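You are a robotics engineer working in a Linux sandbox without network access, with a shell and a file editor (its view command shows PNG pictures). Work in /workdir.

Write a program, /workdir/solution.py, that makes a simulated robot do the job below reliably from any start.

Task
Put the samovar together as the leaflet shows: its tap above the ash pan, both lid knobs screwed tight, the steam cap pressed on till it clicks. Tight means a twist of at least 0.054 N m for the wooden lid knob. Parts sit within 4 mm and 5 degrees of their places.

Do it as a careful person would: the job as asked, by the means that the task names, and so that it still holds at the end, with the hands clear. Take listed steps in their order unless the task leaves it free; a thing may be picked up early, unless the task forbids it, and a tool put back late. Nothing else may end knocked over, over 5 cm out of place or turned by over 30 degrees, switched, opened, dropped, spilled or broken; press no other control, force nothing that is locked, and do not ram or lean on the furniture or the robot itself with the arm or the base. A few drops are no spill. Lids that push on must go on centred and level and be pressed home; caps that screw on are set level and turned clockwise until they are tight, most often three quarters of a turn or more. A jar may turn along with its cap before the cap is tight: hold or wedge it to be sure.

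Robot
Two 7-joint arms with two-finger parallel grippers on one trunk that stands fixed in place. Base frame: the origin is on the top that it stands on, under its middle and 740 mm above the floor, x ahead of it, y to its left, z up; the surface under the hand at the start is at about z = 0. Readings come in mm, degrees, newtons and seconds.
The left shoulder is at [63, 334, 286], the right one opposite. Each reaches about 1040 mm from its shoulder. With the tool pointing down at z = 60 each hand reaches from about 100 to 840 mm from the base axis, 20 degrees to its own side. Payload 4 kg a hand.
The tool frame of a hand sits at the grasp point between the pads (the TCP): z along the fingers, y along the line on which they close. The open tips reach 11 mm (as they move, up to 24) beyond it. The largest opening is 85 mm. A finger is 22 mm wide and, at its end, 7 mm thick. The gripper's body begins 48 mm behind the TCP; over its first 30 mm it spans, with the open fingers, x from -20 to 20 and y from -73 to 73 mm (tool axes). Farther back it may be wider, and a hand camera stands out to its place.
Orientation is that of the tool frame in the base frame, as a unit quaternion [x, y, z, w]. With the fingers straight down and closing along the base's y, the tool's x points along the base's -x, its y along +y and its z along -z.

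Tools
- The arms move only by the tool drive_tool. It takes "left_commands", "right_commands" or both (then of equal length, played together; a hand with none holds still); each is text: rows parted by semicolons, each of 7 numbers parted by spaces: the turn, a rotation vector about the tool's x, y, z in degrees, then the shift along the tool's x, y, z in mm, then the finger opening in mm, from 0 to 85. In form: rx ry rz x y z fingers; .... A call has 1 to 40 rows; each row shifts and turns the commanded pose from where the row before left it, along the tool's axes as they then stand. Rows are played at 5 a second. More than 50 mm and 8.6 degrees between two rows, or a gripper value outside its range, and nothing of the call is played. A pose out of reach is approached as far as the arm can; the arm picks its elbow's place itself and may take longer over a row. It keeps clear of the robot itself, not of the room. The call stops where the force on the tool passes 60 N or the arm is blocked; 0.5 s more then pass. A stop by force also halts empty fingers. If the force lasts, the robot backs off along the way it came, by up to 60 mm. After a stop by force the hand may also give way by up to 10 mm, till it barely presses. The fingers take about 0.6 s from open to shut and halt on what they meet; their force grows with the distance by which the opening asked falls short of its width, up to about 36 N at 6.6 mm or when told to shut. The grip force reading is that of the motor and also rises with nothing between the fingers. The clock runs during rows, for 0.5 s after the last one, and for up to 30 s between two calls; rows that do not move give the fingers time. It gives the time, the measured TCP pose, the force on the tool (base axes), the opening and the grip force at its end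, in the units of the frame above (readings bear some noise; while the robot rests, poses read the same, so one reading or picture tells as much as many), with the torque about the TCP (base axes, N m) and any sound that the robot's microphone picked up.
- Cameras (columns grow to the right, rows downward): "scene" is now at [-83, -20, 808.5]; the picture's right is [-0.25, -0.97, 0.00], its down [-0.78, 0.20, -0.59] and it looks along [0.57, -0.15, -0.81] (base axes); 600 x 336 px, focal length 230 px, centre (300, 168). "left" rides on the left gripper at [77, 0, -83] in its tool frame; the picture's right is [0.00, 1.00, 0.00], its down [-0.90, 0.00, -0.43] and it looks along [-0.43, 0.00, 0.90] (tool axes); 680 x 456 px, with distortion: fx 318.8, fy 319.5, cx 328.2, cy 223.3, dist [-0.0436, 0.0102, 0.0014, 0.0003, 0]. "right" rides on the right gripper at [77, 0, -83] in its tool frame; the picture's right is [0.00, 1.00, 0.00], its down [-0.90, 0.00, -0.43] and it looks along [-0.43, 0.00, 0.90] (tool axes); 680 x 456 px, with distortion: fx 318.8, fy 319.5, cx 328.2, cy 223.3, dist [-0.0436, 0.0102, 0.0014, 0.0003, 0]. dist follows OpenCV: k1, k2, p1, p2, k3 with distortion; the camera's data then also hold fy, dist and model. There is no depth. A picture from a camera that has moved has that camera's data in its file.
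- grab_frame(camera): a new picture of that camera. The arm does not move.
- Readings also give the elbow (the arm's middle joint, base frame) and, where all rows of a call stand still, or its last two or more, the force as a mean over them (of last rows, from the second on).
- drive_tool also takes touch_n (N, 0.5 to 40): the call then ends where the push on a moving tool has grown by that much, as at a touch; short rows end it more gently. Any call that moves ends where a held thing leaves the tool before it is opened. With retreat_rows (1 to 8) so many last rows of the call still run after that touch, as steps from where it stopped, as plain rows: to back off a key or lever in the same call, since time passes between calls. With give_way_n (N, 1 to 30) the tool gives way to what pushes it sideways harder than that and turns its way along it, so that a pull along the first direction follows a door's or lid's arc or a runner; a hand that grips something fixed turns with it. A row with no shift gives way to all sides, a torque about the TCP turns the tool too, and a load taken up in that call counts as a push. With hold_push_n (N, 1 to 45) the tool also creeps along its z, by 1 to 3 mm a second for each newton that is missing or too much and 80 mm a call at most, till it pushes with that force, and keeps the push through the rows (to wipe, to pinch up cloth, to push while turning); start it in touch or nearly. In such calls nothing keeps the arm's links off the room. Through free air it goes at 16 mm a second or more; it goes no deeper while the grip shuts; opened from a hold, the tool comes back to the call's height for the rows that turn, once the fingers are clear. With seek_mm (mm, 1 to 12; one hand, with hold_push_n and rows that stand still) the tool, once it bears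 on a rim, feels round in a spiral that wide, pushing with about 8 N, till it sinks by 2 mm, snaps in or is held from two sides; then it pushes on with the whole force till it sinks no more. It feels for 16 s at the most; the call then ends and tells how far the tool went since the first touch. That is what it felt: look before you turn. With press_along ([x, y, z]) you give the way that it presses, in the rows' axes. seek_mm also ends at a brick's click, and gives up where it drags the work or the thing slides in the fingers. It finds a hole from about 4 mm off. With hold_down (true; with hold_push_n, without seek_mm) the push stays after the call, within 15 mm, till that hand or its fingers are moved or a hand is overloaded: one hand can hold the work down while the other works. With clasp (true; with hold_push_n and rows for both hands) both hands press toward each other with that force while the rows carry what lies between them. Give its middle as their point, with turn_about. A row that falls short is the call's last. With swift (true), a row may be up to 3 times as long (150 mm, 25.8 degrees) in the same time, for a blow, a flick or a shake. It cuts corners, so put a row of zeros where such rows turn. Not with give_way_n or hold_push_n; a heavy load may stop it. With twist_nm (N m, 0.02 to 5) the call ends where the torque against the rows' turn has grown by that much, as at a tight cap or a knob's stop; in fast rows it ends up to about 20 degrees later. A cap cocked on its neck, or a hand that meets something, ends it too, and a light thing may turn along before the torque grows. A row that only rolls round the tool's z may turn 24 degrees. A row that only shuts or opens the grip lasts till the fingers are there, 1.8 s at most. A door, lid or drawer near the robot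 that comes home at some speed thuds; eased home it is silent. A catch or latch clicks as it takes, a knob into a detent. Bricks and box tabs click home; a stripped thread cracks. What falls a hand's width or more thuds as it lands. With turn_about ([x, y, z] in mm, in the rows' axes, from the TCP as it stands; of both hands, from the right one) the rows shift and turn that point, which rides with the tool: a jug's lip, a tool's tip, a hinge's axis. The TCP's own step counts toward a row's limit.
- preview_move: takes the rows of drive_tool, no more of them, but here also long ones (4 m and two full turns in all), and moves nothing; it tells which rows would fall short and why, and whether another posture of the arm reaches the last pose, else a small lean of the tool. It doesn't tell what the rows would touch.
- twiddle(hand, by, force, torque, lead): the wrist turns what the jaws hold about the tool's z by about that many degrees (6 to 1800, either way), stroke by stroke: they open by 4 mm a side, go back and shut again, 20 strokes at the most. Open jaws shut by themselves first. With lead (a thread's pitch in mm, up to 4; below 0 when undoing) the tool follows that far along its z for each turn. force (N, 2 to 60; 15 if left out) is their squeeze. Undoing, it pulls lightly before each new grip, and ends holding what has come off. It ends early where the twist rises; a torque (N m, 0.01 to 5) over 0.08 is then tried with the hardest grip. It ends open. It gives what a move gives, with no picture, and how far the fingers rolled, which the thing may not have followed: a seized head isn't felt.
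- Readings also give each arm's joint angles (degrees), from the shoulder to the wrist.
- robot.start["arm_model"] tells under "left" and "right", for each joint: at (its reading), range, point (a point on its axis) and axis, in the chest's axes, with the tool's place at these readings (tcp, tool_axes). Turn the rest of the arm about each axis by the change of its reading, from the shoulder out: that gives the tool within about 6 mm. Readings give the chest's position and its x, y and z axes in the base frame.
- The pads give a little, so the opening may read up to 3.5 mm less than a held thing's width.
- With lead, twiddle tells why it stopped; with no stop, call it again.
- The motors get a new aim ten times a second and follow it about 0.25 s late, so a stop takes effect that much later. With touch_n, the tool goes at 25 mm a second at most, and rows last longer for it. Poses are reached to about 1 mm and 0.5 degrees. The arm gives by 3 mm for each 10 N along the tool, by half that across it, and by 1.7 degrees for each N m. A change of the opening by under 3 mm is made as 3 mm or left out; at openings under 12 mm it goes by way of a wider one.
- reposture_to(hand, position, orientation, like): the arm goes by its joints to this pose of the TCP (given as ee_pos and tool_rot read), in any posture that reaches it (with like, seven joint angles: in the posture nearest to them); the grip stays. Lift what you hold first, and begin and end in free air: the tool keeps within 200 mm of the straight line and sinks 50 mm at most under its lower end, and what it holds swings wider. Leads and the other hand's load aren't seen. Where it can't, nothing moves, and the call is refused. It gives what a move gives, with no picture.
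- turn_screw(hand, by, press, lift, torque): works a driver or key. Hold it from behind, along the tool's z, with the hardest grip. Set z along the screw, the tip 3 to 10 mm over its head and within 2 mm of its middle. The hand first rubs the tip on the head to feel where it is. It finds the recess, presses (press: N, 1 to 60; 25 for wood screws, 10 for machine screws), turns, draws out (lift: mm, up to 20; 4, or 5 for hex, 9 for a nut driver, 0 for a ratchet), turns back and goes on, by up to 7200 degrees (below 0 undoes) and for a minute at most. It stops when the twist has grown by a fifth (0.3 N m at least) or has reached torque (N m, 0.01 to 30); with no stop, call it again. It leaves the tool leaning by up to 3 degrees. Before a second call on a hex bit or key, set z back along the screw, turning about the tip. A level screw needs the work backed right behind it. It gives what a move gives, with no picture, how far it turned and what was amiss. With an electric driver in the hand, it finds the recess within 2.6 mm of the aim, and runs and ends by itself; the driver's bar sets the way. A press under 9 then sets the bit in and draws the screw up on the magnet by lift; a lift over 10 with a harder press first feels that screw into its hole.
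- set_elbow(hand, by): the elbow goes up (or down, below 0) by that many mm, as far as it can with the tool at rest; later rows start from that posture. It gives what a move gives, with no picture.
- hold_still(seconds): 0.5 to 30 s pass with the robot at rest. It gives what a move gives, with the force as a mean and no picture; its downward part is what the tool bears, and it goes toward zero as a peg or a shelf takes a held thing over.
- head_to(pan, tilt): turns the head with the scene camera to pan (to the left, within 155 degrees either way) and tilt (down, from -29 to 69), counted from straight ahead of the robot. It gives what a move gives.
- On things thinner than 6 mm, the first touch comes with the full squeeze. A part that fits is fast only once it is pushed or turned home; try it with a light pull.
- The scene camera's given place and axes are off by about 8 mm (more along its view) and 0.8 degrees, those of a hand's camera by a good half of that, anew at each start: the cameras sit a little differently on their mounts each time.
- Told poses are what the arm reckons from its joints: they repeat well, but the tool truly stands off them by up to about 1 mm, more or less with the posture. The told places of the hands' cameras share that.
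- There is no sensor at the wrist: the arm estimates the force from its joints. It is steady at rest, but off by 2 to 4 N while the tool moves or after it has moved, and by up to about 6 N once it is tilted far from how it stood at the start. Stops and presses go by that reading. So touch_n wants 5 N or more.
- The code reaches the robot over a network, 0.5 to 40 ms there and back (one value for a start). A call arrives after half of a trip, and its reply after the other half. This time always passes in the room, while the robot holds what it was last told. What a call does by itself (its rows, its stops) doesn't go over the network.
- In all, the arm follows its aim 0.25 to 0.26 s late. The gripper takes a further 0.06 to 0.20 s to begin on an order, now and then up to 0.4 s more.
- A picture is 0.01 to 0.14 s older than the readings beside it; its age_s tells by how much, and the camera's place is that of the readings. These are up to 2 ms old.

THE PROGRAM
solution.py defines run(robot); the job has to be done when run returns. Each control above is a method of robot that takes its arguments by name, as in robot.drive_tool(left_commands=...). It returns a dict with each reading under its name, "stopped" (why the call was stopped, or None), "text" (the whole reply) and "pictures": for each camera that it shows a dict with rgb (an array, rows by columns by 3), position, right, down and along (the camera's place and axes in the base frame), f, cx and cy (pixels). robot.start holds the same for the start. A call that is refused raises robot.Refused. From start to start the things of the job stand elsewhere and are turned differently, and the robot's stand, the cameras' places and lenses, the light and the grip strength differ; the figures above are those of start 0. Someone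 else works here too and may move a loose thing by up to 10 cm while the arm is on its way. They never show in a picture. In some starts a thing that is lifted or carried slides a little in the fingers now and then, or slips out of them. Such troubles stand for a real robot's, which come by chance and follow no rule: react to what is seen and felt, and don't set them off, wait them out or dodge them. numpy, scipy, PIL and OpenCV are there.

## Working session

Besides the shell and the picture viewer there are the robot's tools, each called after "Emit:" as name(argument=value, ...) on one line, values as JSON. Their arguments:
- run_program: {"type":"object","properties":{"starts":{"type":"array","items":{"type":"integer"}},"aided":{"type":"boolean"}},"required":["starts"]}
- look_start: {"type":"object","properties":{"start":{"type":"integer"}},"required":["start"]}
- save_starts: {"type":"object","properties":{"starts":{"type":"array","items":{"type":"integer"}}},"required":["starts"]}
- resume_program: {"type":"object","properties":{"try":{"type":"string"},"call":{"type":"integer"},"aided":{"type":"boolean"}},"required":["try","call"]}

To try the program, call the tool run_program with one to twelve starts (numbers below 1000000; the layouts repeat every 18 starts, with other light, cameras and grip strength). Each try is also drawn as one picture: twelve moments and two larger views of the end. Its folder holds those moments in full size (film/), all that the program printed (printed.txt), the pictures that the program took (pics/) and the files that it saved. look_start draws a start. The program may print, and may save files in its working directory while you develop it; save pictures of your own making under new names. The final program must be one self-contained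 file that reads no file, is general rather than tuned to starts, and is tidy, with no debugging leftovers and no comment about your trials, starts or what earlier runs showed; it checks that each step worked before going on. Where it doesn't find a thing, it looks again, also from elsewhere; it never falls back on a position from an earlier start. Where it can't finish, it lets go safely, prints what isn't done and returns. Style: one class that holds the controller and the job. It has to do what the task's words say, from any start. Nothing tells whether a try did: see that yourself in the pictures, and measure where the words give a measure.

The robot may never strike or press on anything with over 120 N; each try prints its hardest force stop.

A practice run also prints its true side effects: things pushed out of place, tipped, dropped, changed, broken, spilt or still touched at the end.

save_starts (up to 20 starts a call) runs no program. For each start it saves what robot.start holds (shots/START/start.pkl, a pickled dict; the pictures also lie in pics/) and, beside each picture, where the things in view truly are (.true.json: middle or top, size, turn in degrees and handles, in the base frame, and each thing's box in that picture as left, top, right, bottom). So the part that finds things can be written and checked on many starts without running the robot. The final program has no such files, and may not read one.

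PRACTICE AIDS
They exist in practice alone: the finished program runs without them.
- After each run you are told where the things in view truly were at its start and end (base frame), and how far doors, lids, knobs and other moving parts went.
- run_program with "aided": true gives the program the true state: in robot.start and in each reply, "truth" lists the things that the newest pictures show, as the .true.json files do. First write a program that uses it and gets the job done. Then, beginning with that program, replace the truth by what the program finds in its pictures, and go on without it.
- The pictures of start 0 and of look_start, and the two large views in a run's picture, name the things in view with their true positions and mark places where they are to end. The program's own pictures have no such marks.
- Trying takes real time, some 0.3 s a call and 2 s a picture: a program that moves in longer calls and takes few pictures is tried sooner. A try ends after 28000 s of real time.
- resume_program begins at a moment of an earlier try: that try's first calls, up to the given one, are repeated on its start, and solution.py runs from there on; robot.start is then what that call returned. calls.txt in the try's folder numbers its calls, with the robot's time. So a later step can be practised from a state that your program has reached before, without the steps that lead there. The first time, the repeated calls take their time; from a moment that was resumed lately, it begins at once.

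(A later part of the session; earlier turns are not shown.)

```bash
cd /workdir && sed -n 760,1010p src/f_job.py
```

```text
                break
        return max(fits, key=lambda found: found.score * (1.08 if found is fits[0] else 1))

    def confirm(self, step, views):
        """Check that the part sits as it should; where that is in doubt, look at the whole samovar and then at it."""
        part = self.parts[step.name]
        part.pose = upright(self.goal_of(step)[:3, 3], yaw_of(part.pose))
        found = self.measure(part, views, SEATED, 1.5 + step.proud)
        if not found.sure or self.misfit(step, found.pose) > 0.6 or abs(self.twist(step, found.pose)) > 5:
            self.review()
            found = self.inspect(step, views)
        part.pose, part.seated = found.pose, found.sure and self.misfit(step, found.pose) < ALLOWED
        if not found.sure:
            self.lose(part, 'it is not on its seat')
        if not part.seated:
            raise Setback('it does not sit right')
        self.note_seated(part, found.pose)

    def join(self, step):
        """Count what is fastened to a part as pieces of it from now on."""
        base, self.parts[step.name].joined = self.parts[step.base], True
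        shapes = SHAPES[base.kind]() + [placed(shape.rows, shape.inside, frame(other.seat)) for other in STEPS
                                        if self.parts[other.name].joined for shape in SHAPES[other.kind]()]
        base.body, base.marks = solid(shapes), solid(shapes[1:])

    def free_spots(self, part):
        """The places on the boards that the part itself and the larger ones have left, the nearest first."""
        spots = [upright(other.home[:3, 3], yaw_of(part.pose if tilt_of(part.pose) < 45 else other.home))
                 for other in (*self.stack(), part)
                 if other.home is not None and (other is part or np.ptp(other.body.rough[:, 0]) > 60)]
        return sorted(spots, key=partial(distance, part.pose))

    def plan_move(self, step, start, spot, above=0):
        """A plan for setting a part down at a spot, spun so that it has room there; None if there is none."""
        part = self.parts[step.name]
        obstacles = self.obstacles(part)
        spins = [spin for spin in step.spins
                 if obstacles.query(carry(turned_by(spot, spin), part.body.rough))[0].min() > 12]
        return self.plan(varied(step, spins=spins), start, raised(spot, above), SET_DOWN) if spins else None

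    def move_to(self, spot, plan):
        self.take(plan)
        self.lift()
        self.set_down(turned_by(spot, plan.spin))

    def pass_on(self, step):
        """Move a part to a free spot from which one hand can bring it to its seat."""
        part, goal = self.parts[step.name], self.goal_of(step)
        for spot in self.free_spots(part):
            plan = self.plan(step, spot, goal, self.lead_of(step)) and self.plan_move(step, part.pose, spot)
            if plan:
                self.move_to(spot, plan)
                return self.plan(step, part.pose, goal, self.lead_of(step))
        return None

    def lay_down(self, step, spots):
        """Lay a fallen part on one of the spots so that it can be stood up from there; tells whether that could be."""
        part = self.parts[step.name]
        rest, tipping = rest_at(part.kind, part.pose), [Rest(0, tilt) for tilt in TIPPING.get(part.kind, ())]
        lower = [then for then in rests_of(part.kind)[1:2] + tipping if then.tilt < rest.tilt + 5 and then != rest]
        astray = all(np.linalg.norm(middle_of(part) - spot[:2, 3]) > 15 for spot in spots)
        for then, spot, turn in product([*lower, rest], spots, (0, 60, -60, 120, -120, 180)):
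            inward = bearing(spot[:2, 3], SHOULDER[self.nearest_hand(spot[:2, 3])])
            lying = upright(spot[:3, 3], inward + turn) @ resting(part.kind, then)
            plan = self.plan_move(salvage(step, part.pose, lying), part.pose, lying, 2)
            if plan and (then in tipping or astray and then.tilt > 105 or self.plan_standing(step, lying, spot)):
                self.move_to(lying, plan)
                return True
        return False

    def plan_standing(self, step, pose, spot):
        return self.plan_move(salvage(step, pose, spot), pose, spot, 4)

    def stand_up(self, step):
        """Stand a fallen or hemmed-in part on a free spot; if no grip allows that, get it a step nearer to that."""
        part = self.parts[step.name]
        spots = self.free_spots(part)
        for spot in spots:
            plan = self.plan_standing(step, part.pose, spot)
            if plan:
                return self.move_to(spot, plan)
        if not self.lay_down(step, spots):
            raise DeadEnd('the %s is where no hand can take it' % step.name)
        self.examine(part)
        self.locate(step)

    def assemble(self, step):
        """Bring a part to its seat, or go on from there if it is on it already, and fasten it.

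        Gives a view of it afterwards, unless it had to drop the last of its way.
        """
        part, goal = self.parts[step.name], self.goal_of(step)
        plan = self.plan(step, part.pose, goal, self.lead_of(step)) or self.pass_on(step)
        if plan is None:
            self.stand_up(step)
            raise Setback('it had to be moved aside first')
        hand, short = plan.hand, 0
        if step.proud and np.linalg.norm((part.pose - goal)[:3, 3] / (11, 11, step.proud + 2.5)) < 1:
            grip = turned_by(upright(part.pose[:3, 3], yaw_of(goal)), plan.spin) @ plan.grip.pose
            self.make_way_for(hand)
            self.opening[hand] = plan.grip.release
            self.travel(hand, raised(grip, 60))
            self.glide(hand, grip, 5, touch_n=8)
        else:
            self.take(plan)
            self.lift()
            self.bring(step, plan.spin)
            self.snapped = False
            short = self.insert(step, plan.spin)
            self.let_go()
        if step.kind == 'knob':
            self.screw_tight(hand)
        elif step.kind == 'steam cap':
            self.press_home(hand, part)
        self.withdraw(hand)
        return [self.look(hand)] if short < 3.3 else []

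    def put_on(self, step):
        """Do a step of the leaflet, from wherever its part is, and check it; one that fell into place is only felt."""
        part, views = self.parts[step.name], []
        if not part.seated:
            self.locate(step)
            for _ in range(4):
                if rest_at(part.kind, part.pose) != STANDS:
                    self.stand_up(step)
            if step.proud or self.misfit(step, part.pose) > ALLOWED:
                views = self.assemble(step)
            else:
                self.turn_back(step)
            part.seated = True
        self.confirm(step, views)
        if step.proud:
            self.join(step)

    def is_crooked(self, step):
        """Whether a seated part is turned by more than can be told for its size, or let pass for the boiler."""
        part = self.parts[step.name]
        limit = 3 if step.nudges else 2 if np.ptp(part.body.rough[:, 0]) > 100 else 3.5
        return part.seated and abs(self.twist(step, part.pose)) > limit

    def turn_about(self, hand, axis, angle):
        count, axis = int(np.clip(abs(angle), 2, 39)), inverse(self.aim[hand]) @ axis
        self.drive(hand, [turned_by(axis, angle / count) @ inverse(axis)] * count + [np.eye(4)])

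    def turn_back(self, step):
        """Turn a seated part on the spot until it faces as it should; tells whether a hand could get at it."""
        part = self.parts[step.name]
        goal = turned_by(part.pose, -self.twist(step, part.pose))
        as_it_is = varied(step, grips=step.nudges or step.grips, alike=(0,), spins=(0,))
        plan = self.plan(as_it_is, part.pose, goal, 40 * UP)
        if plan is None:
            return False
        if step.nudges:
            self.reach_for(plan)
            twist, gap = self.twist(step, part.pose), (self.state[plan.hand + '_width'] - plan.grip.width) / 2
            play = np.copysign(np.degrees(gap / np.linalg.norm(plan.grip.pose[:2, 3])), twist)
            self.turn_about(plan.hand, part.pose, -twist - play)
            self.place(part, turned_by(part.pose, -twist))
            self.turn_about(plan.hand, part.pose, play)
        else:
            self.take(plan)
            try:
                self.turn_about(plan.hand, part.pose, -self.twist(step, part.pose))
            finally:
                self.let_go()
        self.withdraw(plan.hand)
        return True

    def square_up(self):
        """Turn back whatever has been dragged round, from the bottom up, until a new look finds nothing more."""
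        for _ in range(4):
            self.review()
            if not sum(self.turn_back(step) for step in STEPS if self.is_crooked(step)):
                return

    def recover(self):
        """After a setback: put a load back and get clear."""
        self.feel_load()
        if self.held:
            self.lift()
            self.set_down(self.held.part.taken_at)
        for hand in HANDS:
            if self.room_at(hand, self.state[hand + '_joint angles'], self.obstacles()) < 35:
                self.withdraw(hand)

    def locate(self, step):
        """Find the step's part if it is lost: on its seat if it was last near that, else anywhere."""
        part, goal = self.parts[step.name], self.goal_of(step)
        near = part.pose is not None and np.linalg.norm((part.pose - goal)[:2, 3]) < 30 + step.depth
        if part.lost and near and not misses_at(part, goal):
            part.pose = upright(goal[:3, 3], yaw_of(part.pose))
            found = self.inspect(step, [])
            part.pose, part.lost = found.pose, not found.sure
        if part.lost:
            self.find_again(part)

    def persist(self, name, action):
        """Try an action until it is done, each time knowing where the samovar stands."""
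        for attempt in range(ATTEMPTS):
            try:
                if attempt:
                    self.recover()
                if self.foot.lost:
                    self.find_samovar_again()
                if not self.front_known:
                    self.find_front()
                return action()
            except (Setback, self.robot.Refused) as setback:
                print('Setback with the %s: %s.' % (name, setback))
        self.recover()
        raise DeadEnd('too many setbacks with the %s' % name)

    def build(self):
        self.survey()
        for step in STEPS:
            self.persist(step.name, partial(self.put_on, step))
            self.undone.remove(step.name)
            if step.name in ('right knob', STEPS[-1].name) or self.is_crooked(step):
                with suppress(DeadEnd):
                    self.persist('alignment', self.square_up)

    def finish(self):
        """Leave nothing in the hands and take them out of the way."""
        if self.held:
            hand = self.held.hand
            self.glide(hand, raised(self.aim[hand], -(self.tool(hand) @ self.held.pose)[2, 3] - 5), 5, touch_n=6)
            self.let_go()
            self.withdraw(hand)
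        for hand in HANDS:
            self.park(hand)

    def run(self):
        for stage in (self.build, self.finish):
            try:
                stage()
            except (DeadEnd, Setback, self.robot.Refused) as reason:
                print('Stopped: %s.' % reason)
        faults = ['the %s is not on' % name for name in self.undone]
        faults += ['the %s is turned' % step.name for step in STEPS
                   if step.name not in self.undone and abs(self.twist(step, self.parts[step.name].pose)) > 5]
        print('Not done: %s.' % ', '.join(faults) if faults else 'The samovar is assembled.')


def run(robot):
    SamovarAssembler(robot).run()
```

```bash
cd /workdir && cat ed.py build.py dev.py && cat xb.py x6.py ff.sh && ls runs | tail -30
```

```text
def sub(f,a,b,n=1):
    f={'G':'src/a_geom.py','M':'src/b_models.py','V':'src/c_vision.py','W':'src/c_wsearch.py','A':'src/d_arm.py','S':'src/e_steps.py','J':'src/f_job.py','D':'dev.py'}.get(f,f)
    s=open(f).read(); assert s.count(a)>=1,('missing',a); assert n==0 or s.count(a)==1,('many',a); open(f,'w').write(s.replace(a,b))
def method(name,new,f='src/f_job.py'):
    """replace a whole method (or function) by name"""
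    import re
    s=open(f).read(); m=re.search(r'^( *)def %s\(.*?\n(?=\n*(?:\1(?:def |# -|@)|def |class |# -|[A-Z_]+ = )|\Z)'%name,s,re.S|re.M); assert m,name
    open(f,'w').write(s[:m.start()]+new.lstrip('\n')+s[m.end():])
"""build.py [experiment.py [state.pkl]] : no arguments makes the final file"""
import sys,glob,base64
s=''.join(open(f).read() for f in sorted(glob.glob('src/*.py')))
if len(sys.argv)>1:
    s+=open('dev.py').read()+'\nSTATE = %r\n'%(base64.b64encode(open(sys.argv[2],'rb').read()).decode() if len(sys.argv)>2 else '')+open(sys.argv[1]).read()
compile(s,'solution.py','exec'); open('solution.py','w').write(s); print(len(s.splitlines()),'lines')


# ================================================================ practice only
import pickle, base64, time
np.set_printoptions(precision=1, suppress=True, linewidth=200)
TRUE = {'samovar foot': 'foot', 'fire grate': 'grate', 'samovar boiler': 'boiler', 'flue pipe': 'flue pipe', 'boiler lid': 'lid',
        'teapot crown': 'crown', 'porcelain teapot': 'teapot', 'tea strainer': 'strainer', 'teapot lid': 'teapot lid', 'ash pan': 'ash pan',
        'tap plug': 'tap plug', 'wooden lid knob': 'knob', 'steam cap': 'steam cap', 'samovar leaflet': 'leaflet'}
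OFFSET = {'boiler': (0, -27.7), 'teapot': (-0.3, 0)}
def true_pose(t):
    kind = TRUE[t['name']]
    return upright([*t['centre'][:2], t['foot_top_z'][0]], t['yaw']) @ frame([*-np.array(OFFSET.get(kind, (0, 0))), 0])
class Spy:
    def __init__(s, robot, n=0): s.r, s.n, s.start, s.Refused, s.truth, s.log = robot, n, robot.start, robot.Refused, [], []; s.wall = {}; s.cpu = []; s.c0 = time.process_time(); s.owner = None
    def __getattr__(s, k):
        def call(**kw):
            s.n += 1; t0 = time.time(); s.cpu.append(time.process_time() - s.c0)
            try: r = getattr(s.r, k)(**kw)
            except s.Refused as e:
                s.n -= 1; s.owner.say('REFUSED', k, str(e)[:150]); raise
            s.wall[k] = s.wall.get(k, 0) + time.time() - t0; s.c0 = time.process_time()
            if r.get('truth'): s.truth = r['truth']
            s.log.append('%d %s %s -> %s' % (s.n, k, str(kw)[:260], r['text'][:1600] if k != 'grab_frame' else ''))
            heard = re.findall(r'heard:.*', r['text'])
            if heard or k == 'twiddle' and r['stopped'] or k == 'reposture_to' and r['stopped']: s.owner.say('EVENT', k, heard, str(r['stopped'])[:70], re.findall(r'rolled: \S+', r['text']))
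            return r
        return call
class Dev(SamovarAssembler):
    loud = False
    def __init__(s, robot):
        super().__init__(Spy(robot)); s.robot.owner = s; s.shots = []; s.lines = []; s.ctx = ''
    def say(s, *a):
        line = ' '.join(str(x) for x in (s.robot.n, *a)); s.lines.append(line)
        if s.loud: print(line)
    def err(s, part, pose):
        ts = [t for t in s.robot.truth if TRUE.get(t['name']) == part.kind]
        if not ts: return ''
        t = min(ts, key=lambda t: np.linalg.norm(true_pose(t)[:3, 3] - pose[:3, 3]))
        if t['tilt'] > 6 or tilt_of(pose) > 6: return 'cerr %s t%d/%.0f' % (carry(pose, (part.body.rows[:, :3].min(0) + part.body.rows[:, :3].max(0)) / 2) - t['centre'], t['tilt'], tilt_of(pose))
        return 'err %s %s t%d' % ((pose - true_pose(t))[:3, 3], '' if part.kind not in ('foot', 'ash pan', 'boiler', 'lid', 'tap plug', 'teapot') else '%.1f' % wrap(yaw_of(pose) - t['yaw']), t['tilt'])
    def measure(s, part, views, leeway, reach):
        import sys
        found = super().measure(part, views, leeway, reach)
        if not found.sure and found.seen and s.robot.truth:
            ts = [true_pose(t) for t in s.robot.truth if TRUE.get(t['name']) == part.kind and t['tilt'] < 4]
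            if any(distance(t, found.pose) < 3 for t in ts) and sys._getframe(1).f_code.co_name != 'confirm': s.say('FALSE ALARM')
        s.say(sys._getframe(1).f_code.co_name, part.name, '%.2f/%d' % (found.score, found.seen), (found.pose - part.pose)[:3, 3], 'y%.1f t%.1f' % (wrap(yaw_of(found.pose) - yaw_of(part.pose)), tilt_of(found.pose)), s.err(part, found.pose))
        return found
    def see_load(s, view):
        before = s.held.shown; found = super().see_load(view); h = s.held; c = inverse(view.tool @ h.grip.pinch) @ found.pose @ inverse(before) @ h.grip.pinch
        s.say(' load', h.part.name, '%.2f/%.2f/%d' % (found.score, h.score, found.seen), 'w%.1f' % s.state[h.hand + '_width'], c[:3, 3], turn_of(c), 'ADOPT' * (h.shown is not before), s.err(h.part, h.part.pose), 'stop' * bool(s.state['stopped']), 'lag', ((s.aim[h.hand] - view.tool) @ h.pose)[:3, 3])
        return found
    def examine(s, part):
        r0 = rest_at(part.kind, part.pose).tilt; best = super().examine(part)
        s.say('examine', part.name, 'was', r0, 'now', rest_at(part.kind, best.pose).tilt, '%.2f/%d' % (best.score, best.seen), 'tilt %.0f' % tilt_of(best.pose), 'floor %.1f' % carry(best.pose, part.body.rows[:, :3])[:, 2].min(), 'lost' * part.lost, s.err(part, best.pose))
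        return best
    def set_down(s, spot):
        part = s.held.part; hand = s.held.hand; super().set_down(spot); s.look(hand); s.say(' down', part.name, 'tilt %.0f' % tilt_of(spot), s.err(part, spot))
    def take(s, plan):
        step = plan.step
        s.say('PLAN', step.name, 't%.0f' % s.state['time_s'], plan.hand, 'gc', plan.grip.cost, 'turn', plan.turn, 'spin', plan.spin, 'cost %.1f' % plan.cost)
        super().take(plan); h = s.held
        s.say(' grip', 'w%.1f' % h.width, 'F', s.state[h.hand + '_grip_force'], '%.2f' % h.score, (h.pose - inverse(h.grip.pose))[:3, 3], s.err(h.part, s.tool(h.hand) @ h.pose))
    def insert(s, step, spin):
        n = len(s.shots); h = s.held; seat = s.seat_of(step, spin); s.say(' lag', ((s.aim[h.hand] - s.tool(h.hand)) @ h.pose)[:3, 3]); r = super().insert(step, spin)
        s.say(' in', s.held.part.name, 'pecks', (len(s.shots) - n) // 2, (s.held.part.pose - seat)[:3, 3], 'F', s.state[s.held.hand + '_ft_force']); return r
    def search(s, parts, views):
        super().search(parts, views)
        s.say('search', len(views), 't%.0f' % s.state['time_s'], 'missing', [p.name for p in parts if p.lost], [(p.name, p.pose[:3, 3].round().tolist()) for p in parts if not p.lost and len(parts) < 4])
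    def survey(s):
        super().survey(); s.say('mounts', {h: m.change.round(1).tolist() for h, m in s.mounts.items()}, 'leaflet', len(s.leaflet))
    def find_front(s):
        super().find_front(); s.say('front', s.foot.pose[:3, 3], '%.1f' % yaw_of(s.foot.pose), s.err(s.foot, s.foot.pose))
    def persist(s, name, action):
        def logged():
            try: action()
            except Setback as e:
                s.say('SETBACK', name, e); raise
            finally: s.dump()
        s.mark(); super().persist(name, logged)
    def twists(s):
        T = {TRUE.get(t['name']): t['yaw'] for t in s.robot.truth}
        return ' '.join('%s %.1f/%s' % (st.name, s.twist(st, s.parts[st.name].pose), '%.0f' % wrap(T[st.kind] - T['foot'], 360 / len(st.alike)) if st.kind in T and 'foot' in T else '?') for st in STEPS if st.kind in ('boiler', 'tap plug', 'lid', 'teapot') and s.parts[st.name].seated)
    def review(s):
        super().review(); s.say('REVIEW t%.0f' % s.state['time_s'], s.twists())
    def turn_back(s, step):
        s.say('TURN', step.name, '%.1f' % s.twist(step, s.parts[step.name].pose)); r = super().turn_back(step); s.say(' turned', r); return r
    def screw_tight(s, hand):
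        n = s.robot.n; super().screw_tight(hand); s.say(' screwed', (s.robot.n - n - 1) // 2, 'strokes')
    def look(s, hand):
        n = s.robot.n + 1
        s.shots.append(dict(n=n, hand=hand, tool=s.tool(hand), w=s.state[hand + '_width'], mount=s.mounts[hand].change.copy(),
                            poses={k: None if p.lost else p.pose for k, p in s.parts.items()}, seated=[k for k, p in s.parts.items() if p.seated], joined=[k for k, p in s.parts.items() if p.joined], held=s.held and s.held.part.name, inhand=s.held and s.held.pose))
        try: v = super().look(hand)
        finally: s.shots[-1]['truth'] = s.robot.truth
        s.last = v; v.n = n
        return v
    def mark(s):
        pickle.dump(dict(n=s.robot.n, aim=s.aim, opening=s.opening, mounts={h: vars(m) for h, m in s.mounts.items()}, leaflet=s.leaflet.astype(np.float32), front=s.front_known,
                         parts={k: {a: b for a, b in vars(p).items() if a not in ('body', 'marks')} for k, p in s.parts.items()}, undone=s.undone), open('state%03d.pkl' % s.robot.n, 'wb'))
    def restore(s):
        d = pickle.loads(base64.b64decode(STATE)); s.robot.n = d['n']; s.opening = d['opening']; s.leaflet = d['leaflet']; s.front_known = d['front']; s.started = True
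        for h, m in d['mounts'].items(): vars(s.mounts[h]).update(m)
        for k, p in d['parts'].items(): vars(s.parts[k]).update(p)
        s.state = s.robot.r.start; s.aim = d['aim']; s.undone = d['undone']
        for st in STEPS:
            if s.parts[st.name].joined: s.join(st)
    def dump(s):
        pickle.dump(s.shots, open('shots.pkl', 'wb')); open('log.txt', 'w').write('\n'.join(s.robot.log)); open('lines.txt', 'w').write('\n'.join(s.lines))
def run(robot):
    d = Dev(robot)
    try:
        if STATE: d.restore()
        experiment(d)
    except Exception:
        import traceback; print(re.sub(r"\n    .*", "", traceback.format_exc())[-900:])
    finally:
        d.say('end t%.0f' % d.state['time_s'], 'wall', {k: round(v) for k, v in d.robot.wall.items()}, 'cpu', round(sum(d.robot.cpu)), 'MB', __import__('resource').getrusage(0).ru_maxrss // 1024); d.dump()
import random
class TimeUp(Exception): pass
class Slipper(Dev):
    due = None; victims = []
    def take(s, plan):
        super().take(plan); name = plan.step.name; s.due = None
        if name in s.victims and tilt_of(s.held.part.pose) < 10 and s.held.part.pose[2, 3] < 15:
            s.victims.remove(name); s.due = s.rng.uniform(40, 450)
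    def insert(s, step, spin):
        s.due = None; return super().insert(step, spin)
    def set_down(s, spot):
        s.due = None; return super().set_down(spot)
    def slip(s, hand, poses):
        s.due = None; w = min(85, s.held.width + 14); name = s.held.part.name
        rows = [[*turn_of(inverse(a) @ b), *(inverse(a) @ b)[:3, 3], w if k >= len(poses) - 3 else 0] for k, (a, b) in enumerate(zip(poses, poses[1:]))] + [[0] * 6 + [w]] * 3
        s.state = s.robot.drive_tool(**{hand + '_commands': ';'.join(' '.join('%.3f' % v for v in r) for r in rows)}); s.aim[hand] = s.tool(hand)
        s.say('FORCED SLIP', name, (poses[max(len(poses) - 2, 0)] @ s.held.pose)[:3, 3]); s.opening[hand] = 0; Dev.drive(s, hand, [np.eye(4)])
        s.let_go_known = True; held = s.held; s.let_go(); s.lose(held.part, 'it slipped out of the fingers (forced)')
    def reposture(s, hand, pose, angles, halvings=2):
        if s.held and s.due is not None:
            qs = np.linspace(s.state[hand + '_joint angles'], angles, 200); keep = [(qs[0], arm_at(hand, qs[0])[0])]
            for q in qs[1:]:
                P = arm_at(hand, q)[0]
                if distance(P, keep[-1][1]) > 18 or np.linalg.norm(turn_of(inverse(P) @ keep[-1][1])) > 6: keep.append((q, P))
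            far = np.cumsum([0] + [distance(a[1] @ s.held.pose, b[1] @ s.held.pose) for a, b in zip(keep, keep[1:])])
            if far[-1] > s.due and len(keep) > 2:
                k = min(int(np.searchsorted(far, s.due)) + 1, len(keep) - 1); j = max(k - 4, 0); s.due = None
                if j: super().reposture(hand, keep[j][1], keep[j][0].tolist())
                s.slip(hand, [p for q, p in keep[j:k + 1]])
            s.due -= far[-1]
        return super().reposture(hand, pose, angles, halvings)
    def drive(s, hand, steps, **options):
        if s.held and s.due is not None and not options:
            poses = list(accumulate([s.aim[hand], *steps], np.matmul)); far = np.cumsum([0] + [distance(a, b) for a, b in zip(poses, poses[1:])])
            if far[-1] > s.due and len(steps) > 2: s.slip(hand, poses[:int(np.searchsorted(far, s.due)) + 2])
            s.due -= far[-1]
        return super().drive(hand, steps, **options)
    def recover(s):
        if s.state['time_s'] > CAP: raise TimeUp
        super().recover()
CAP = 1250
def experiment(d):
    d.__class__ = Slipper
    d.rng = rng = random.Random(int(abs(d.state['right_ee_pos'][0] * 10 + d.state['left_ee_pos'][1] * 7 + d.state['left_ee_pos'][0] * 1000)))
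    d.survey(); role = int(d.foot.pose[0, 3] / 3) % 2; names = [st.name for st in STEPS]
    d.victims = (rng.sample(names[:2], 1) + rng.sample(names[2:7], 2) + rng.sample(names[9:], 1)) if role else rng.sample(names[6:], 1)
    d.say('ROLE', role, d.victims); print('role', role, d.victims)
    try:
        for step in STEPS:
            if role and step.kind == 'knob' or not d.parts[step.base].seated: continue
            if d.state['time_s'] > CAP: raise TimeUp
            try:
                d.persist(step.name, partial(d.put_on, step)); d.undone.remove(step.name)
                if step.name in ('right knob', STEPS[-1].name) or d.is_crooked(step): d.persist('alignment', d.square_up)
            except DeadEnd as e:
                d.say('DEADEND', e); print('DEADEND', e)
    except TimeUp: print('time up')
    d.finish(); print('undone', d.undone)
def experiment(d): d.run()
#!/bin/bash
# ff.sh START REP kind... : fall tests in the fake
st=$1; rep=$2; shift; shift
for k in "$@"; do ONLY=$k REP=$rep timeout ${TMO:-250} python -u fake.py $st quiet 2>&1; done | grep -v "slipped\|examine v" | tr '\n' ' ' | sed 's/FELL/\nFELL/g; s/  */ /g; s/is where no hand can take it//g; s/Setback with the//g' | sed 's/salvage \(.\)[a-z]* cost \([0-9]*\) gc [0-9]*/\1\2/g' | cut -c1-${W:-200}; echo
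024_start157
024_start158
024_start159
024_start160
024_start167
025_start136
025_start137
025_start139
025_start141
025_start142
025_start150
025_start151
025_start152
025_start153
025_start156
025_start158
025_start167
026_start0
027_start109
027_start124
027_start128
027_start130
027_start131
027_start133
027_start141
027_start149
027_start154
027_start155
027_start157
027_start159
```

```bash
cd /workdir && cat off.py && cat t16.py && cat fake.py
```

```text
"""offline helpers: from off import *"""
import glob,json,pickle,time,re
for f in sorted(glob.glob('src/*.py')): exec(open(f).read())
STATE=''; exec(open('dev.py').read().split('class Spy')[0])
import dat
np.set_printoptions(precision=2,suppress=True,linewidth=200)
def mount_of(c): return frame(c[:3],c[3:])
def load_run(run,only=None):
    shots=pickle.load(open(f'runs/{run}/shots.pkl','rb'))
    files=sorted([f for f in glob.glob(f'runs/{run}/pics/*.png') if not f.split('/')[-1].startswith('000_') and 'scene' not in f],key=lambda f:int(f.split('/')[-1].split('_')[0]))[-len(shots):]
    V={}
    for s,f in zip(shots,files):
        if only is not None and s['n'] not in only: continue
        p=json.load(open(f[:-4]+'.json')); p['position']=carry(s['tool'],CAMERA); p['rgb']=cv2.imread(f)[...,::-1]
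        v=make_view(p,mount_of(s['mount'])); v.hand=s['hand']; v.tool=s['tool']; v.screens=[(hand_body(round(s['w'])),s['tool'])]; v.s=s; v.n=s['n']; V[s['n']]=v
    return V
def truths(*lists):
    out={}
    for l in lists:
        for t in l or []:
            k=TRUE.get(t['name'])
            if k=='knob': k='knob%d'%min([i for i in range(9) if 'knob%d'%i not in out or np.linalg.norm(out['knob%d'%i][:2,3]-t['centre'][:2])<5])
            if k: out[k]=true_pose(t)
    return out
def kind_of(k): return 'knob' if 'knob' in k else k
def overlay(v,items,focus=None,W=None,margin=12):
    """items: (body,pose) list; focus: index of the item to zoom on"""
    P=[]
    for i,(b,T) in enumerate(items):
        idx,w=shown_edges(v,b,T,[x for j,x in enumerate(items) if j!=i]); P.append((project(v,carry(T,b.rows[idx,:3])),w))
    lo,hi,k=np.zeros(2),v.size-1.,1
    if focus is not None and len(P[focus][0]): lo=P[focus][0].min(0)-margin; hi=P[focus][0].max(0)+margin
    if W: k=W/(hi-lo).max()
    im=cv2.warpAffine(v.rgb[...,::-1].copy(),np.array([[-k,0,hi[0]*k],[0,-k,hi[1]*k]]),tuple(((hi-lo)*k).astype(int).tolist()),flags=cv2.INTER_CUBIC)
    for px,w in P:
        for p,ww in zip((hi-px)*k,w): cv2.circle(im,tuple(np.round(p*8).astype(int).tolist()),7,(255,0,255) if ww==1 else (255,255,0),-1,cv2.LINE_AA,3)
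    cv2.putText(im,str(getattr(v,'n','')),(2,12),0,.45,(0,0,255)); return im
def show(ims,name='a',W=1400): cv2.imwrite(f'pics/{name}.png',dat.tile(ims,W))
STARTS=(0,2,5,6,8,10,11,16,21,23,35,41)
def survey_of(st):
    V=[];ts=[]
    for f in sorted(glob.glob(f'runs/008_start{st}/v*.pkl')):
        p=pickle.load(open(f,'rb')); ts+=p['truth']
        if 'p' in p:
            T=frame(p['p'],Rotation.from_quat(p['q']).as_rotvec(degrees=True)); p['position']=carry(T,CAMERA)
        v=make_view(p); v.hand=p['hand']; v.n=len(V)
        if 'p' in p: v.tool=T; v.screens=[(hand_body(85),T)]
        V.append(v)
    return V,truths(ts)
"""offline search for fallen parts in the 017 runs"""
from off import *
import sys
ims=[]
for st in sys.argv[1:]:
    run=f'017_start{st}'; sh=pickle.load(open(f'runs/{run}/shots.pkl','rb')); V=list(load_run(run,[s['n'] for s in sh[-12:]]).values())
    for v in V: v.free=free_pixels(v)
    seen={}
    for x in sh[-12:]:
        for t in x['truth']:
            if t['name'] in TRUE and t['centre'][2]>-5: seen[(t['name'],tuple(round(c/15) for c in t['centre']))]=t
    area=area_under(V); level=lru_cache(maxsize=20)(partial(level_edges,V,area))
    others=[(body_of(TRUE[t['name']]),true_pose(t)) for t in seen.values() if t['tilt']<3 and TRUE[t['name']]!='leaflet']
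    taken=cKDTree(np.vstack([carry(pose, body.skin)[:, :2] for body, pose in others]))
    for kind in FALLEN:
        ts=[t for t in seen.values() if TRUE[t['name']]==kind and t['tilt']>3]
        if not ts: continue
        t0=time.time(); body=body_of(kind); fits=[]
        for rest,floor in product([STANDS]+FALLEN[kind],(BOARD,0)):
            R=resting(kind,rest)
            clear=((p,m) for p,m in peaks(*outline_map(level,kind,floor,rest),area,floor,25) if m>.1 and np.mean(taken.query(carry(p@R,body.rough)[:,:2])[0]<3)<.2)
            for rank,(p,m) in enumerate(islice(clear,4)):
                near=[v for v in V if np.linalg.norm((v.pose-p)[:2,3])<330]
                f=fit([track(body,p@R,[5,5,.3,0,0,10],p)],near,others,(3,2,1.5,1,1)); c=carry(f.pose,body.skin).mean(0)
                fits.append((f.score*min(f.seen,50)/50,m,rank,rest,floor,c,f,near))
        fits.sort(key=lambda f:-f[0]); places=[]
        for f in fits:
            if all(np.linalg.norm((f[5]-g[5])[:2])>18 for g in places): places.append(f)
        print(st,kind,'%.0fs'%(time.time()-t0),[([round(c) for c in t['centre']],t['tilt'],'d%d'%min(np.linalg.norm(v.pose[:2,3]-t['centre'][:2]) for v in V)) for t in ts])
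        for f in places[:len(ts)+2]:
            e=min(np.linalg.norm(f[5][:2]-t['centre'][:2]) for t in ts)
            print('    %s %.2f map %.2f #%d'%('OK ' if e<12 else '   ',f[0],f[1],f[2]),f[3],f[4],f[5].round(),'seen %d'%f[6].seen)
            if e<12:
                v=min(f[7],key=lambda v:-len(shown_edges(v,body,f[6].pose,others)[0])); ims.append(overlay(v,[(body,f[6].pose)],0,170,8))
show(ims)
"""a kinematic stand-in with oracle vision, to catch plain bugs: python fake.py START [loud] [trouble...]"""
import sys,pickle,json,glob,os,numpy as np,time
exec(open('solution.py').read())
st=sys.argv[1]; S=pickle.load(open(f'shots/{st}/start.pkl','rb')); truth=[]
for f in glob.glob(f'shots/{st}/pics/*.true.json'):
    for t in json.load(open(f))['things']:
        if not any(t['name']==u['name'] and t['centre']==u['centre'] for u in truth): truth.append(t)
TROUBLE=sys.argv[3:]
W=[Record(kind=TRUE[t['name']],pose=true_pose(t),t=t) for t in truth if t['name'] in TRUE]
LEAF=[w for w in W if w.kind=='leaflet']; W=[w for w in W if w.kind!='leaflet']
assert len(W)==14,[w.kind for w in W]
def nearest(body,pose):
    k=([k for k in SHAPES if body_of(k) is body]+['lid'])[0]
    return min([w for w in W if w.kind==k],key=lambda w:distance(w.pose,pose))
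def like(w,pose):
    p=w.pose; per={'grate':36,'foot':90,'tap plug':180,'lid':360,'ash pan':360,'boiler':360,'teapot':360}.get(w.kind,1e-3)
    d=yaw_of(inverse(p)@pose); return turned_by(p,d-wrap(d,per))
def fit(tracks,views,others=(),scales=(),mount=None):
    for t in tracks:
        w=nearest(t.body,t.pose); ok=distance(w.pose,t.pose)<(30 if w.kind=='boiler' else 14) and len(views)
        t.score=.7 if ok else .1; t.seen=100
        if ok: t.pose=like(w,t.pose)
    return tracks[0]
likeliest=lambda views,body,pose,*a,**k:pose
facing=lambda views,kind,pose:pose
def recess_contrast(view,foot): return .5*(abs(yaw_of(inverse(nearest(body_of('foot'),foot).pose)@foot))<10)
def leaflet_face(views):
    if not LEAF: return np.zeros((0,3))
    t=LEAF[0].t; P=upright([*t['centre'][:2],0],t['yaw'])
    return carry(P,[(x,-96+z*.5,z) for x in range(-210,211,10) for z in range(0,270,10)])
def free_pixels(v): return None
def make_view(p,m=None): return Record(pose=frame(p['position']),told=frame(p['position']),screens=[])
def search(s,parts,views):
    for p in parts: p.lost=True
    for p in parts:
        c=[w for w in W if w.kind==p.kind and not any(q.pose is not None and not q.lost and q.kind==p.kind and distance(q.pose,w.pose)<9 for q in s.parts.values())
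           and sum(np.linalg.norm((v.pose-w.pose)[:2,3])<250 for v in views)>1]
        if c: p.pose=turned_by(c[0].pose,90*(p.kind=='foot')); p.lost=False
def calibrate(s,h,views): s.mounts[h].known=any(v.hand==h for v in views)
def examine(s,part):
    hand=s.nearest_hand(middle_of(part)); spot=middle_of(part); side=np.degrees(np.arctan2(*(SHOULDER[hand][:2]-spot)[::-1])); s.make_way_for(hand); v=s.look_from(hand,part,(side-65,side+65),-15)
    if len(v)<2: print('   examine views',len(v),spot)
    part.pose=nearest(part.body,part.pose).pose
    if 30<tilt_of(part.pose)<170 and part.kind not in ('tap plug','ash pan','boiler','teapot'): part.pose=min((turned_by(part.pose,a) for a in range(360)),key=lambda P:P[2,0])
    return Record(pose=part.pose,score=.7,seen=100)
SamovarAssembler.examine=examine
LAST=[0,None]; _take=SamovarAssembler.take
def take(s,plan):
    LAST[:]=plan.grip,plan.step.kind
    if tilt_of(s.parts[plan.step.name].pose)>30: print('    salvage',plan.hand,'cost %.0f gc %.0f'%(plan.cost,plan.grip.cost))
    _take(s,plan)
SamovarAssembler.take=take
_ta=SamovarAssembler.turn_about
def turn_about(s,hand,axis,angle):
    _ta(s,hand,axis,angle)
    if not s.held and abs(angle)>4.9:
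        w=[w for w in W if w.kind=='boiler'][0]; shove(w,turned_by(w.pose,angle-np.copysign(4.8,angle))); print('   nudge %.1f'%angle)
SamovarAssembler.turn_about=turn_about
_tr=SamovarAssembler.travel
def travel(s,hand,goal):
    try: _tr(s,hand,goal)
    except Setback as e:
        if 'clear way' in str(e):
            here,(there,margin)=np.array(s.state[hand+'_joint angles']),joint_angles(hand,goal); o=s.obstacles()
            print('   NOWAY',sys._getframe(1).f_code.co_name,hand,'m%.0f'%margin,here.round(),there is not None and there.round(),'room %.0f %.0f'%(s.room_at(hand,here,o),s.room_at(hand,there,o) if margin>0 else -99),
                  'ups',[round(s.room_at(hand,a,o)) for a in higher_postures(hand,here)],'downs',margin>0 and [round(s.room_at(hand,a,o)) for a in higher_postures(hand,there)],'z',[round(arm_at(hand,a)[0][2,3]) for a in higher_postures(hand,here)],margin>0 and [round(arm_at(hand,a)[0][2,3]) for a in higher_postures(hand,there)])
        raise
SamovarAssembler.travel=travel
RNG=np.random.default_rng(int(os.environ.get('SEED',0)))
SamovarAssembler.search=search; SamovarAssembler.calibrate=calibrate
def shove(w,P):
    on=[st.kind for st in STEPS if st.base==w.kind]
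    for o in W:
        if o.kind in on and any(distance(w.pose@frame(st.seat),o.pose)<7 for st in STEPS if st.base==w.kind and st.kind==o.kind): shove(o,P@inverse(w.pose)@o.pose)
    w.pose=P
class Fake:
    class Refused(Exception): pass
    def __init__(s): s.start=dict(S,truth=truth*('truth' in TROUBLE),stopped=None,text=''); s.s=dict(s.start); s.held=None; s.turned=0; s.cost={}; s.nheld=0
    def put(s,h,T,q,dt,what):
        s.s=dict(s.s,stopped=None,text=''); s.s[h+'_ee_pos']=T[:3,3].tolist(); s.s[h+'_tool_rot']=Rotation.from_matrix(T[:3,:3]).as_quat().tolist(); s.s['time_s']+=dt
        s.cost[what]=s.cost.get(what,0)+dt
        if q is None:
            q,m=joint_angles(h,T)
            if m<=0: print('   short of reach'); q=s.s[h+'_joint angles']
        s.s[h+'_joint angles']=list(q)
        if s.held and s.held[0]==h:
            shove(s.held[1],T@s.held[2]); s.nheld+=1
            if 'drop:'+s.held[1].kind.replace(' ','_') in TROUBLE and s.nheld==2:
                TROUBLE.remove('drop:'+s.held[1].kind.replace(' ','_')); w=s.held[1]; w.pose=upright((*(w.pose[:2,3]+5),8),yaw_of(w.pose)+10); s.held=None; s.s[h+'_width']=0
            if s.held: s.fall(h)
        return s.s
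    def fall(s,h):
        w=s.held[1]; key='fall:'+w.kind.replace(' ','_')
        if key in TROUBLE and s.nheld==int(os.environ.get('NH',1)):
            TROUBLE.remove(key); r=rests_of(w.kind)[1:][RNG.integers(len(FALLEN[w.kind]))]; tree=cKDTree(np.vstack([carry(o.pose,body_of(o.kind).skin)[:,:2] for o in W if o is not w]))
            for R in range(70,4000,2):
                xy=w.pose[:2,3]+RNG.uniform(-R,R,2); P=upright((*xy,8*RNG.integers(2)),RNG.uniform(0,360))@resting(w.kind,r)
                if tree.query(carry(P,body_of(w.kind).skin)[:,:2])[0].min()>2 and xy[0]<715: break
            w.pose=P; s.held=None; s.s[h+'_width']=0; print('FELL',w.kind,r.tilt,xy.round(),'top to %.0f'%np.degrees(np.arctan2(P[1,2],P[0,2])),'gap %.0f'%tree.query(carry(P,body_of(w.kind).skin)[:,:2])[0].min(),'t%.0f'%s.s['time_s'])
    def T(s,h): return frame(s.s[h+'_ee_pos'],Rotation.from_quat(s.s[h+'_tool_rot']).as_rotvec(degrees=True))
    def drive_tool(s,**k):
        h='left' if 'left_commands' in k else 'right'; T=T0=s.T(h); rows=[[float(x) for x in r.split()] for r in k[h+'_commands'].split(';')]
        assert len(rows)<=40; stop=None; dt=.5; text=''
        for v in rows:
            assert np.linalg.norm(v[3:6])<=50 and np.linalg.norm(v[:3])<=8.6 and 0<=v[6]<=85,v
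            T2=T@frame(v[3:6],v[:3]); dt+=max(.2,np.linalg.norm(v[3:6])/25*('touch_n' in k))
            if s.held and s.held[0]==h and 'touch_n' in k:
                w=s.held[1]; P=T2@s.held[2]; step=[x for x in STEPS if x.kind==w.kind][0]
                z=8 if np.linalg.norm((P-W0.pose)[:2,3])>110 else SEAT[step.name]+step.proud
                low=carry(P,body_of(w.kind).rows[:,:3])[:,2].min() if z==8 else P[2,3]
                if low<z and step.way[2]: T=raised(T2,z-low); stop="row's line"; break
            if not s.held and k.get('touch_n',0)>=16: text='heard: snap'; w=[w for w in W if w.kind=='steam cap'][0]; w.pose[2,3]=SEAT['steam cap']; stop="row's line"; break
            T=T2
            if 'twist_nm' in k and RNG.random()<.1: stop='twist'; break
        q=s.s[h+'_joint angles']; roll=np.abs(T[:3,2:]-T0[:3,2:]).max()<.01
        s.put(h,T,[*q[:6],q[6]+SENSE[h][6]*sum(r[2] for r in rows)] if roll else None,dt,'roll' if roll and len(rows)>1 else 'drive'); o=rows[-1][6]
        assert abs(s.s[h+'_joint angles'][6])<=175
        if o==0 and not s.held and s.s[h+'_width']>0:
            if LAST[1] is not None:
                P=T@inverse(LAST[0].pose); w=min([w for w in W if w.kind==LAST[1]],key=lambda w:distance(w.pose,P))
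                if distance(w.pose,P)<8: s.held=(h,w,inverse(T)@w.pose,LAST[0].width); s.nheld=0
                LAST[1]=None
        if o>0 and s.held and s.held[0]==h:
            w=s.held[1]; s.held=None
            if np.linalg.norm((w.pose-W0.pose)[:2,3])<110:
                if w.kind=='boiler': shove(w,upright((*w.pose[:2,3],SEAT['boiler']),yaw_of(w.pose)))
            else:
                r=STANDS if w.kind in ('grate','teapot lid') and tilt_of(w.pose)<65 else rest_at(w.kind,w.pose); assert tilt_of(w.pose)<=180
                if r==STANDS: w.pose=upright((*w.pose[:2,3],8),yaw_of(w.pose) if tilt_of(w.pose)<30 else 0)
                else:
                    P=w.pose@inverse(resting(w.kind,r))
                    if tilt_of(P)>3:
                        ax=w.pose[:3,2]; P=upright((*carry(w.pose,body_of(w.kind).rough.mean(0))[:2],8),np.degrees(np.arctan2(ax[1],ax[0]))); w.pose=P@resting(w.kind,r)
        s.s[h+'_width']=s.held[3] if s.held and s.held[0]==h else o; s.s['stopped']=stop; s.s['text']=text; return s.s
    def reposture_to(s,hand,position,orientation,like):
        for t in list(TROUBLE):
            if t.startswith('move:') and s.s['time_s']>float(t.split(':')[2]):
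                TROUBLE.remove(t); w=[w for w in W if w.kind==t.split(':')[1].replace('_',' ')][0]; shove(w,moved(w.pose,(-50,40,0),(0,0,20)))
        return s.put(hand,frame(position,Rotation.from_quat(orientation).as_rotvec(degrees=True)),like,1+np.abs(np.subtract(like,s.s[hand+'_joint angles'])).max()/20,'reposture')
    def twiddle(s,hand,by,**k):
        T=turned_by(s.T(hand),by); s.put(hand,T,None,7,'twiddle'); s.turned+=1
        w=min([w for w in W if w.kind=='knob'],key=lambda w:distance(w.pose,T)); w.pose[2,3]=max(w.pose[2,3]-.27,SEAT['left knob'])
        if w.pose[2,3]==SEAT['left knob']:
            s.s['stopped']='tight'
            for o in W:
                if o.kind in ('boiler','lid'): shove(o,turned_by(o.pose,-1.1))
        return s.s
    def grab_frame(s,camera):
        N={v:k for k,v in TRUE.items()}
        T=[dict(name=N[w.kind],centre=carry(w.pose,[*OFFSET.get(w.kind,(0,0)),62.7 if w.kind=='boiler' else 10]).round().tolist(),yaw=round(yaw_of(w.pose)),tilt=round(tilt_of(w.pose)),foot_top_z=[w.pose[2,3],0]) for w in W]
        return dict(pictures={camera:{}},text='',truth=T*('live' in TROUBLE))
W0=[w for w in W if w.kind=='foot'][0]; SEAT={'foot':0}
for x in STEPS: SEAT[x.name]=SEAT[x.base]+x.seat[2]
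os.makedirs('/tmp/fake',exist_ok=True); os.chdir('/tmp/fake'); t=time.time()
Dev.say=lambda s,*a: print(s.robot.n,*a) if sys.argv[2:3]==['loud'] or a[0] in ('SETBACK','end') and sys.argv[2:3]!=['quiet'] else 0
if os.environ.get('ONLY'):
    def experiment(d):
        import copy
        d.survey(); d.find_front(); d.park('right'); d.park('left'); name=os.environ['ONLY'].replace('_',' ')
        for step in STEPS:
            part=d.parts[step.name]
            if step.name==name: break
            w=nearest(part.body,part.pose); w.pose=part.pose=d.goal_of(step); part.seated=True
            if step.proud: d.join(step)
        keep=[w.pose.copy() for w in W],{k:dict(vars(p)) for k,p in d.parts.items()},dict(F.s),dict(d.aim); res=[]
        for k in range(int(os.environ.get('REP',10))):
            for w,P in zip(W,keep[0]): w.pose=P.copy()
            for n,v in keep[1].items(): vars(d.parts[n]).update({**v,'tried':[],'decoys':[]})
            F.s=dict(keep[2]); d.state=F.s; d.aim=dict(keep[3]); d.held=F.held=None; d.opening=dict.fromkeys(HANDS,85.)
            TROUBLE[:]=['fall:'+step.kind.replace(' ','_')]; os.environ['NH']=str(RNG.integers(1,5)); t0=F.s['time_s']; c0=time.time()
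            try: d.persist(step.name,partial(d.put_on,step)); r='ok'
            except (DeadEnd,Setback) as e: r='DEAD '+str(e)
            print('  ->',r,'t%.0f cpu%.0f'%(F.s['time_s']-t0,time.time()-c0),flush=True); res.append(r=='ok')
        print('RESULT',name,sum(res),len(res))
F=Fake(); run(F); print(st,'sim %.0f'%F.s['time_s'],{k:round(v) for k,v in F.cost.items()},'cpu %.0f'%(time.time()-t))
```

```bash
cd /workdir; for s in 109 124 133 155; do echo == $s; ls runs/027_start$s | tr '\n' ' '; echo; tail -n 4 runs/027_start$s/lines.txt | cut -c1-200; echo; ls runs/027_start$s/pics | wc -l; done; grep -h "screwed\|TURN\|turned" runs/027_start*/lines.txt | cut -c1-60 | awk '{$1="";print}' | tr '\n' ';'
```

```text
== 109
lines.txt log.txt pics printed.txt shots.pkl solution.py state044.pkl state071.pkl state174.pkl 
178 reach_for boiler 0.67/531 [-0.8  0.8 -0. ] y0.6 t0.0 err [-0.4  0.4 -0. ] 0.5 t0
182  grip w3.8 F 40.0 0.59 [-0.3  0.9 -0.2] err [-0.4 -0.1  0.2] 1.1 t0
185 FORCED SLIP boiler [ 552.  -367.4   38.5]
187 SETBACK boiler it slipped out of the fingers (forced)

122
== 124
lines.txt log.txt pics printed.txt shots.pkl solution.py state044.pkl state072.pkl state133.pkl 
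141  grip w4.0 F 26.8 0.55 [ 0.1  1.  -0.2] err [ 0.3 -0.5 -0.3] 0.1 t0
144 EVENT drive_tool ['heard: thud'] None []
144 FORCED SLIP boiler [ 460.8 -321.9   69.4]
146 SETBACK boiler it slipped out of the fingers (forced)

100
== 133
lines.txt log.txt pics printed.txt shots.pkl solution.py state044.pkl state072.pkl state123.pkl 
127 reach_for boiler 0.71/521 [-0.9 -0.1 -0.1] y0.7 t0.0 err [-0.1 -0.1 -0.1] 0.7 t0
131  grip w4.0 F 20.5 0.60 [0.7 1.1 0.2] err [ 0.4 -0.5  0. ] 0.9 t0
134 FORCED SLIP boiler [ 555.8 -339.2   36.5]
136 SETBACK boiler it slipped out of the fingers (forced)

96
== 155
lines.txt log.txt pics printed.txt shots.pkl solution.py state045.pkl state092.pkl state115.pkl 
118 reach_for boiler 0.64/670 [-0.   0.4 -0.1] y-0.8 t0.0 err [-0.  -0.5 -0.1] -0.4 t0
122  grip w4.0 F 31.2 0.65 [ 0.6 -0.3 -0.2] err [ 0.8 -0.2 -0.1] -0.8 t0
125 FORCED SLIP boiler [ 406.4 -320.8   32.9]
127 SETBACK boiler it slipped out of the fingers (forced)

96
 screwed 25 strokes; TURN lid 2.9; turned False; screwed 26 strokes; screwed 26 strokes; TURN boiler -3.9; turned True; TURN grate -3.7; turned True; screwed 27 strokes; screwed 26 strokes; screwed 25 strokes; screwed 25 strokes; screwed 25 strokes; TURN boiler 3.4; turned True; TURN lid -6.1; turned True; screwed 26 strokes; screwed 25 strokes; TURN tap plug -4.6; turned True; TURN lid -6.6; turned True;
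```

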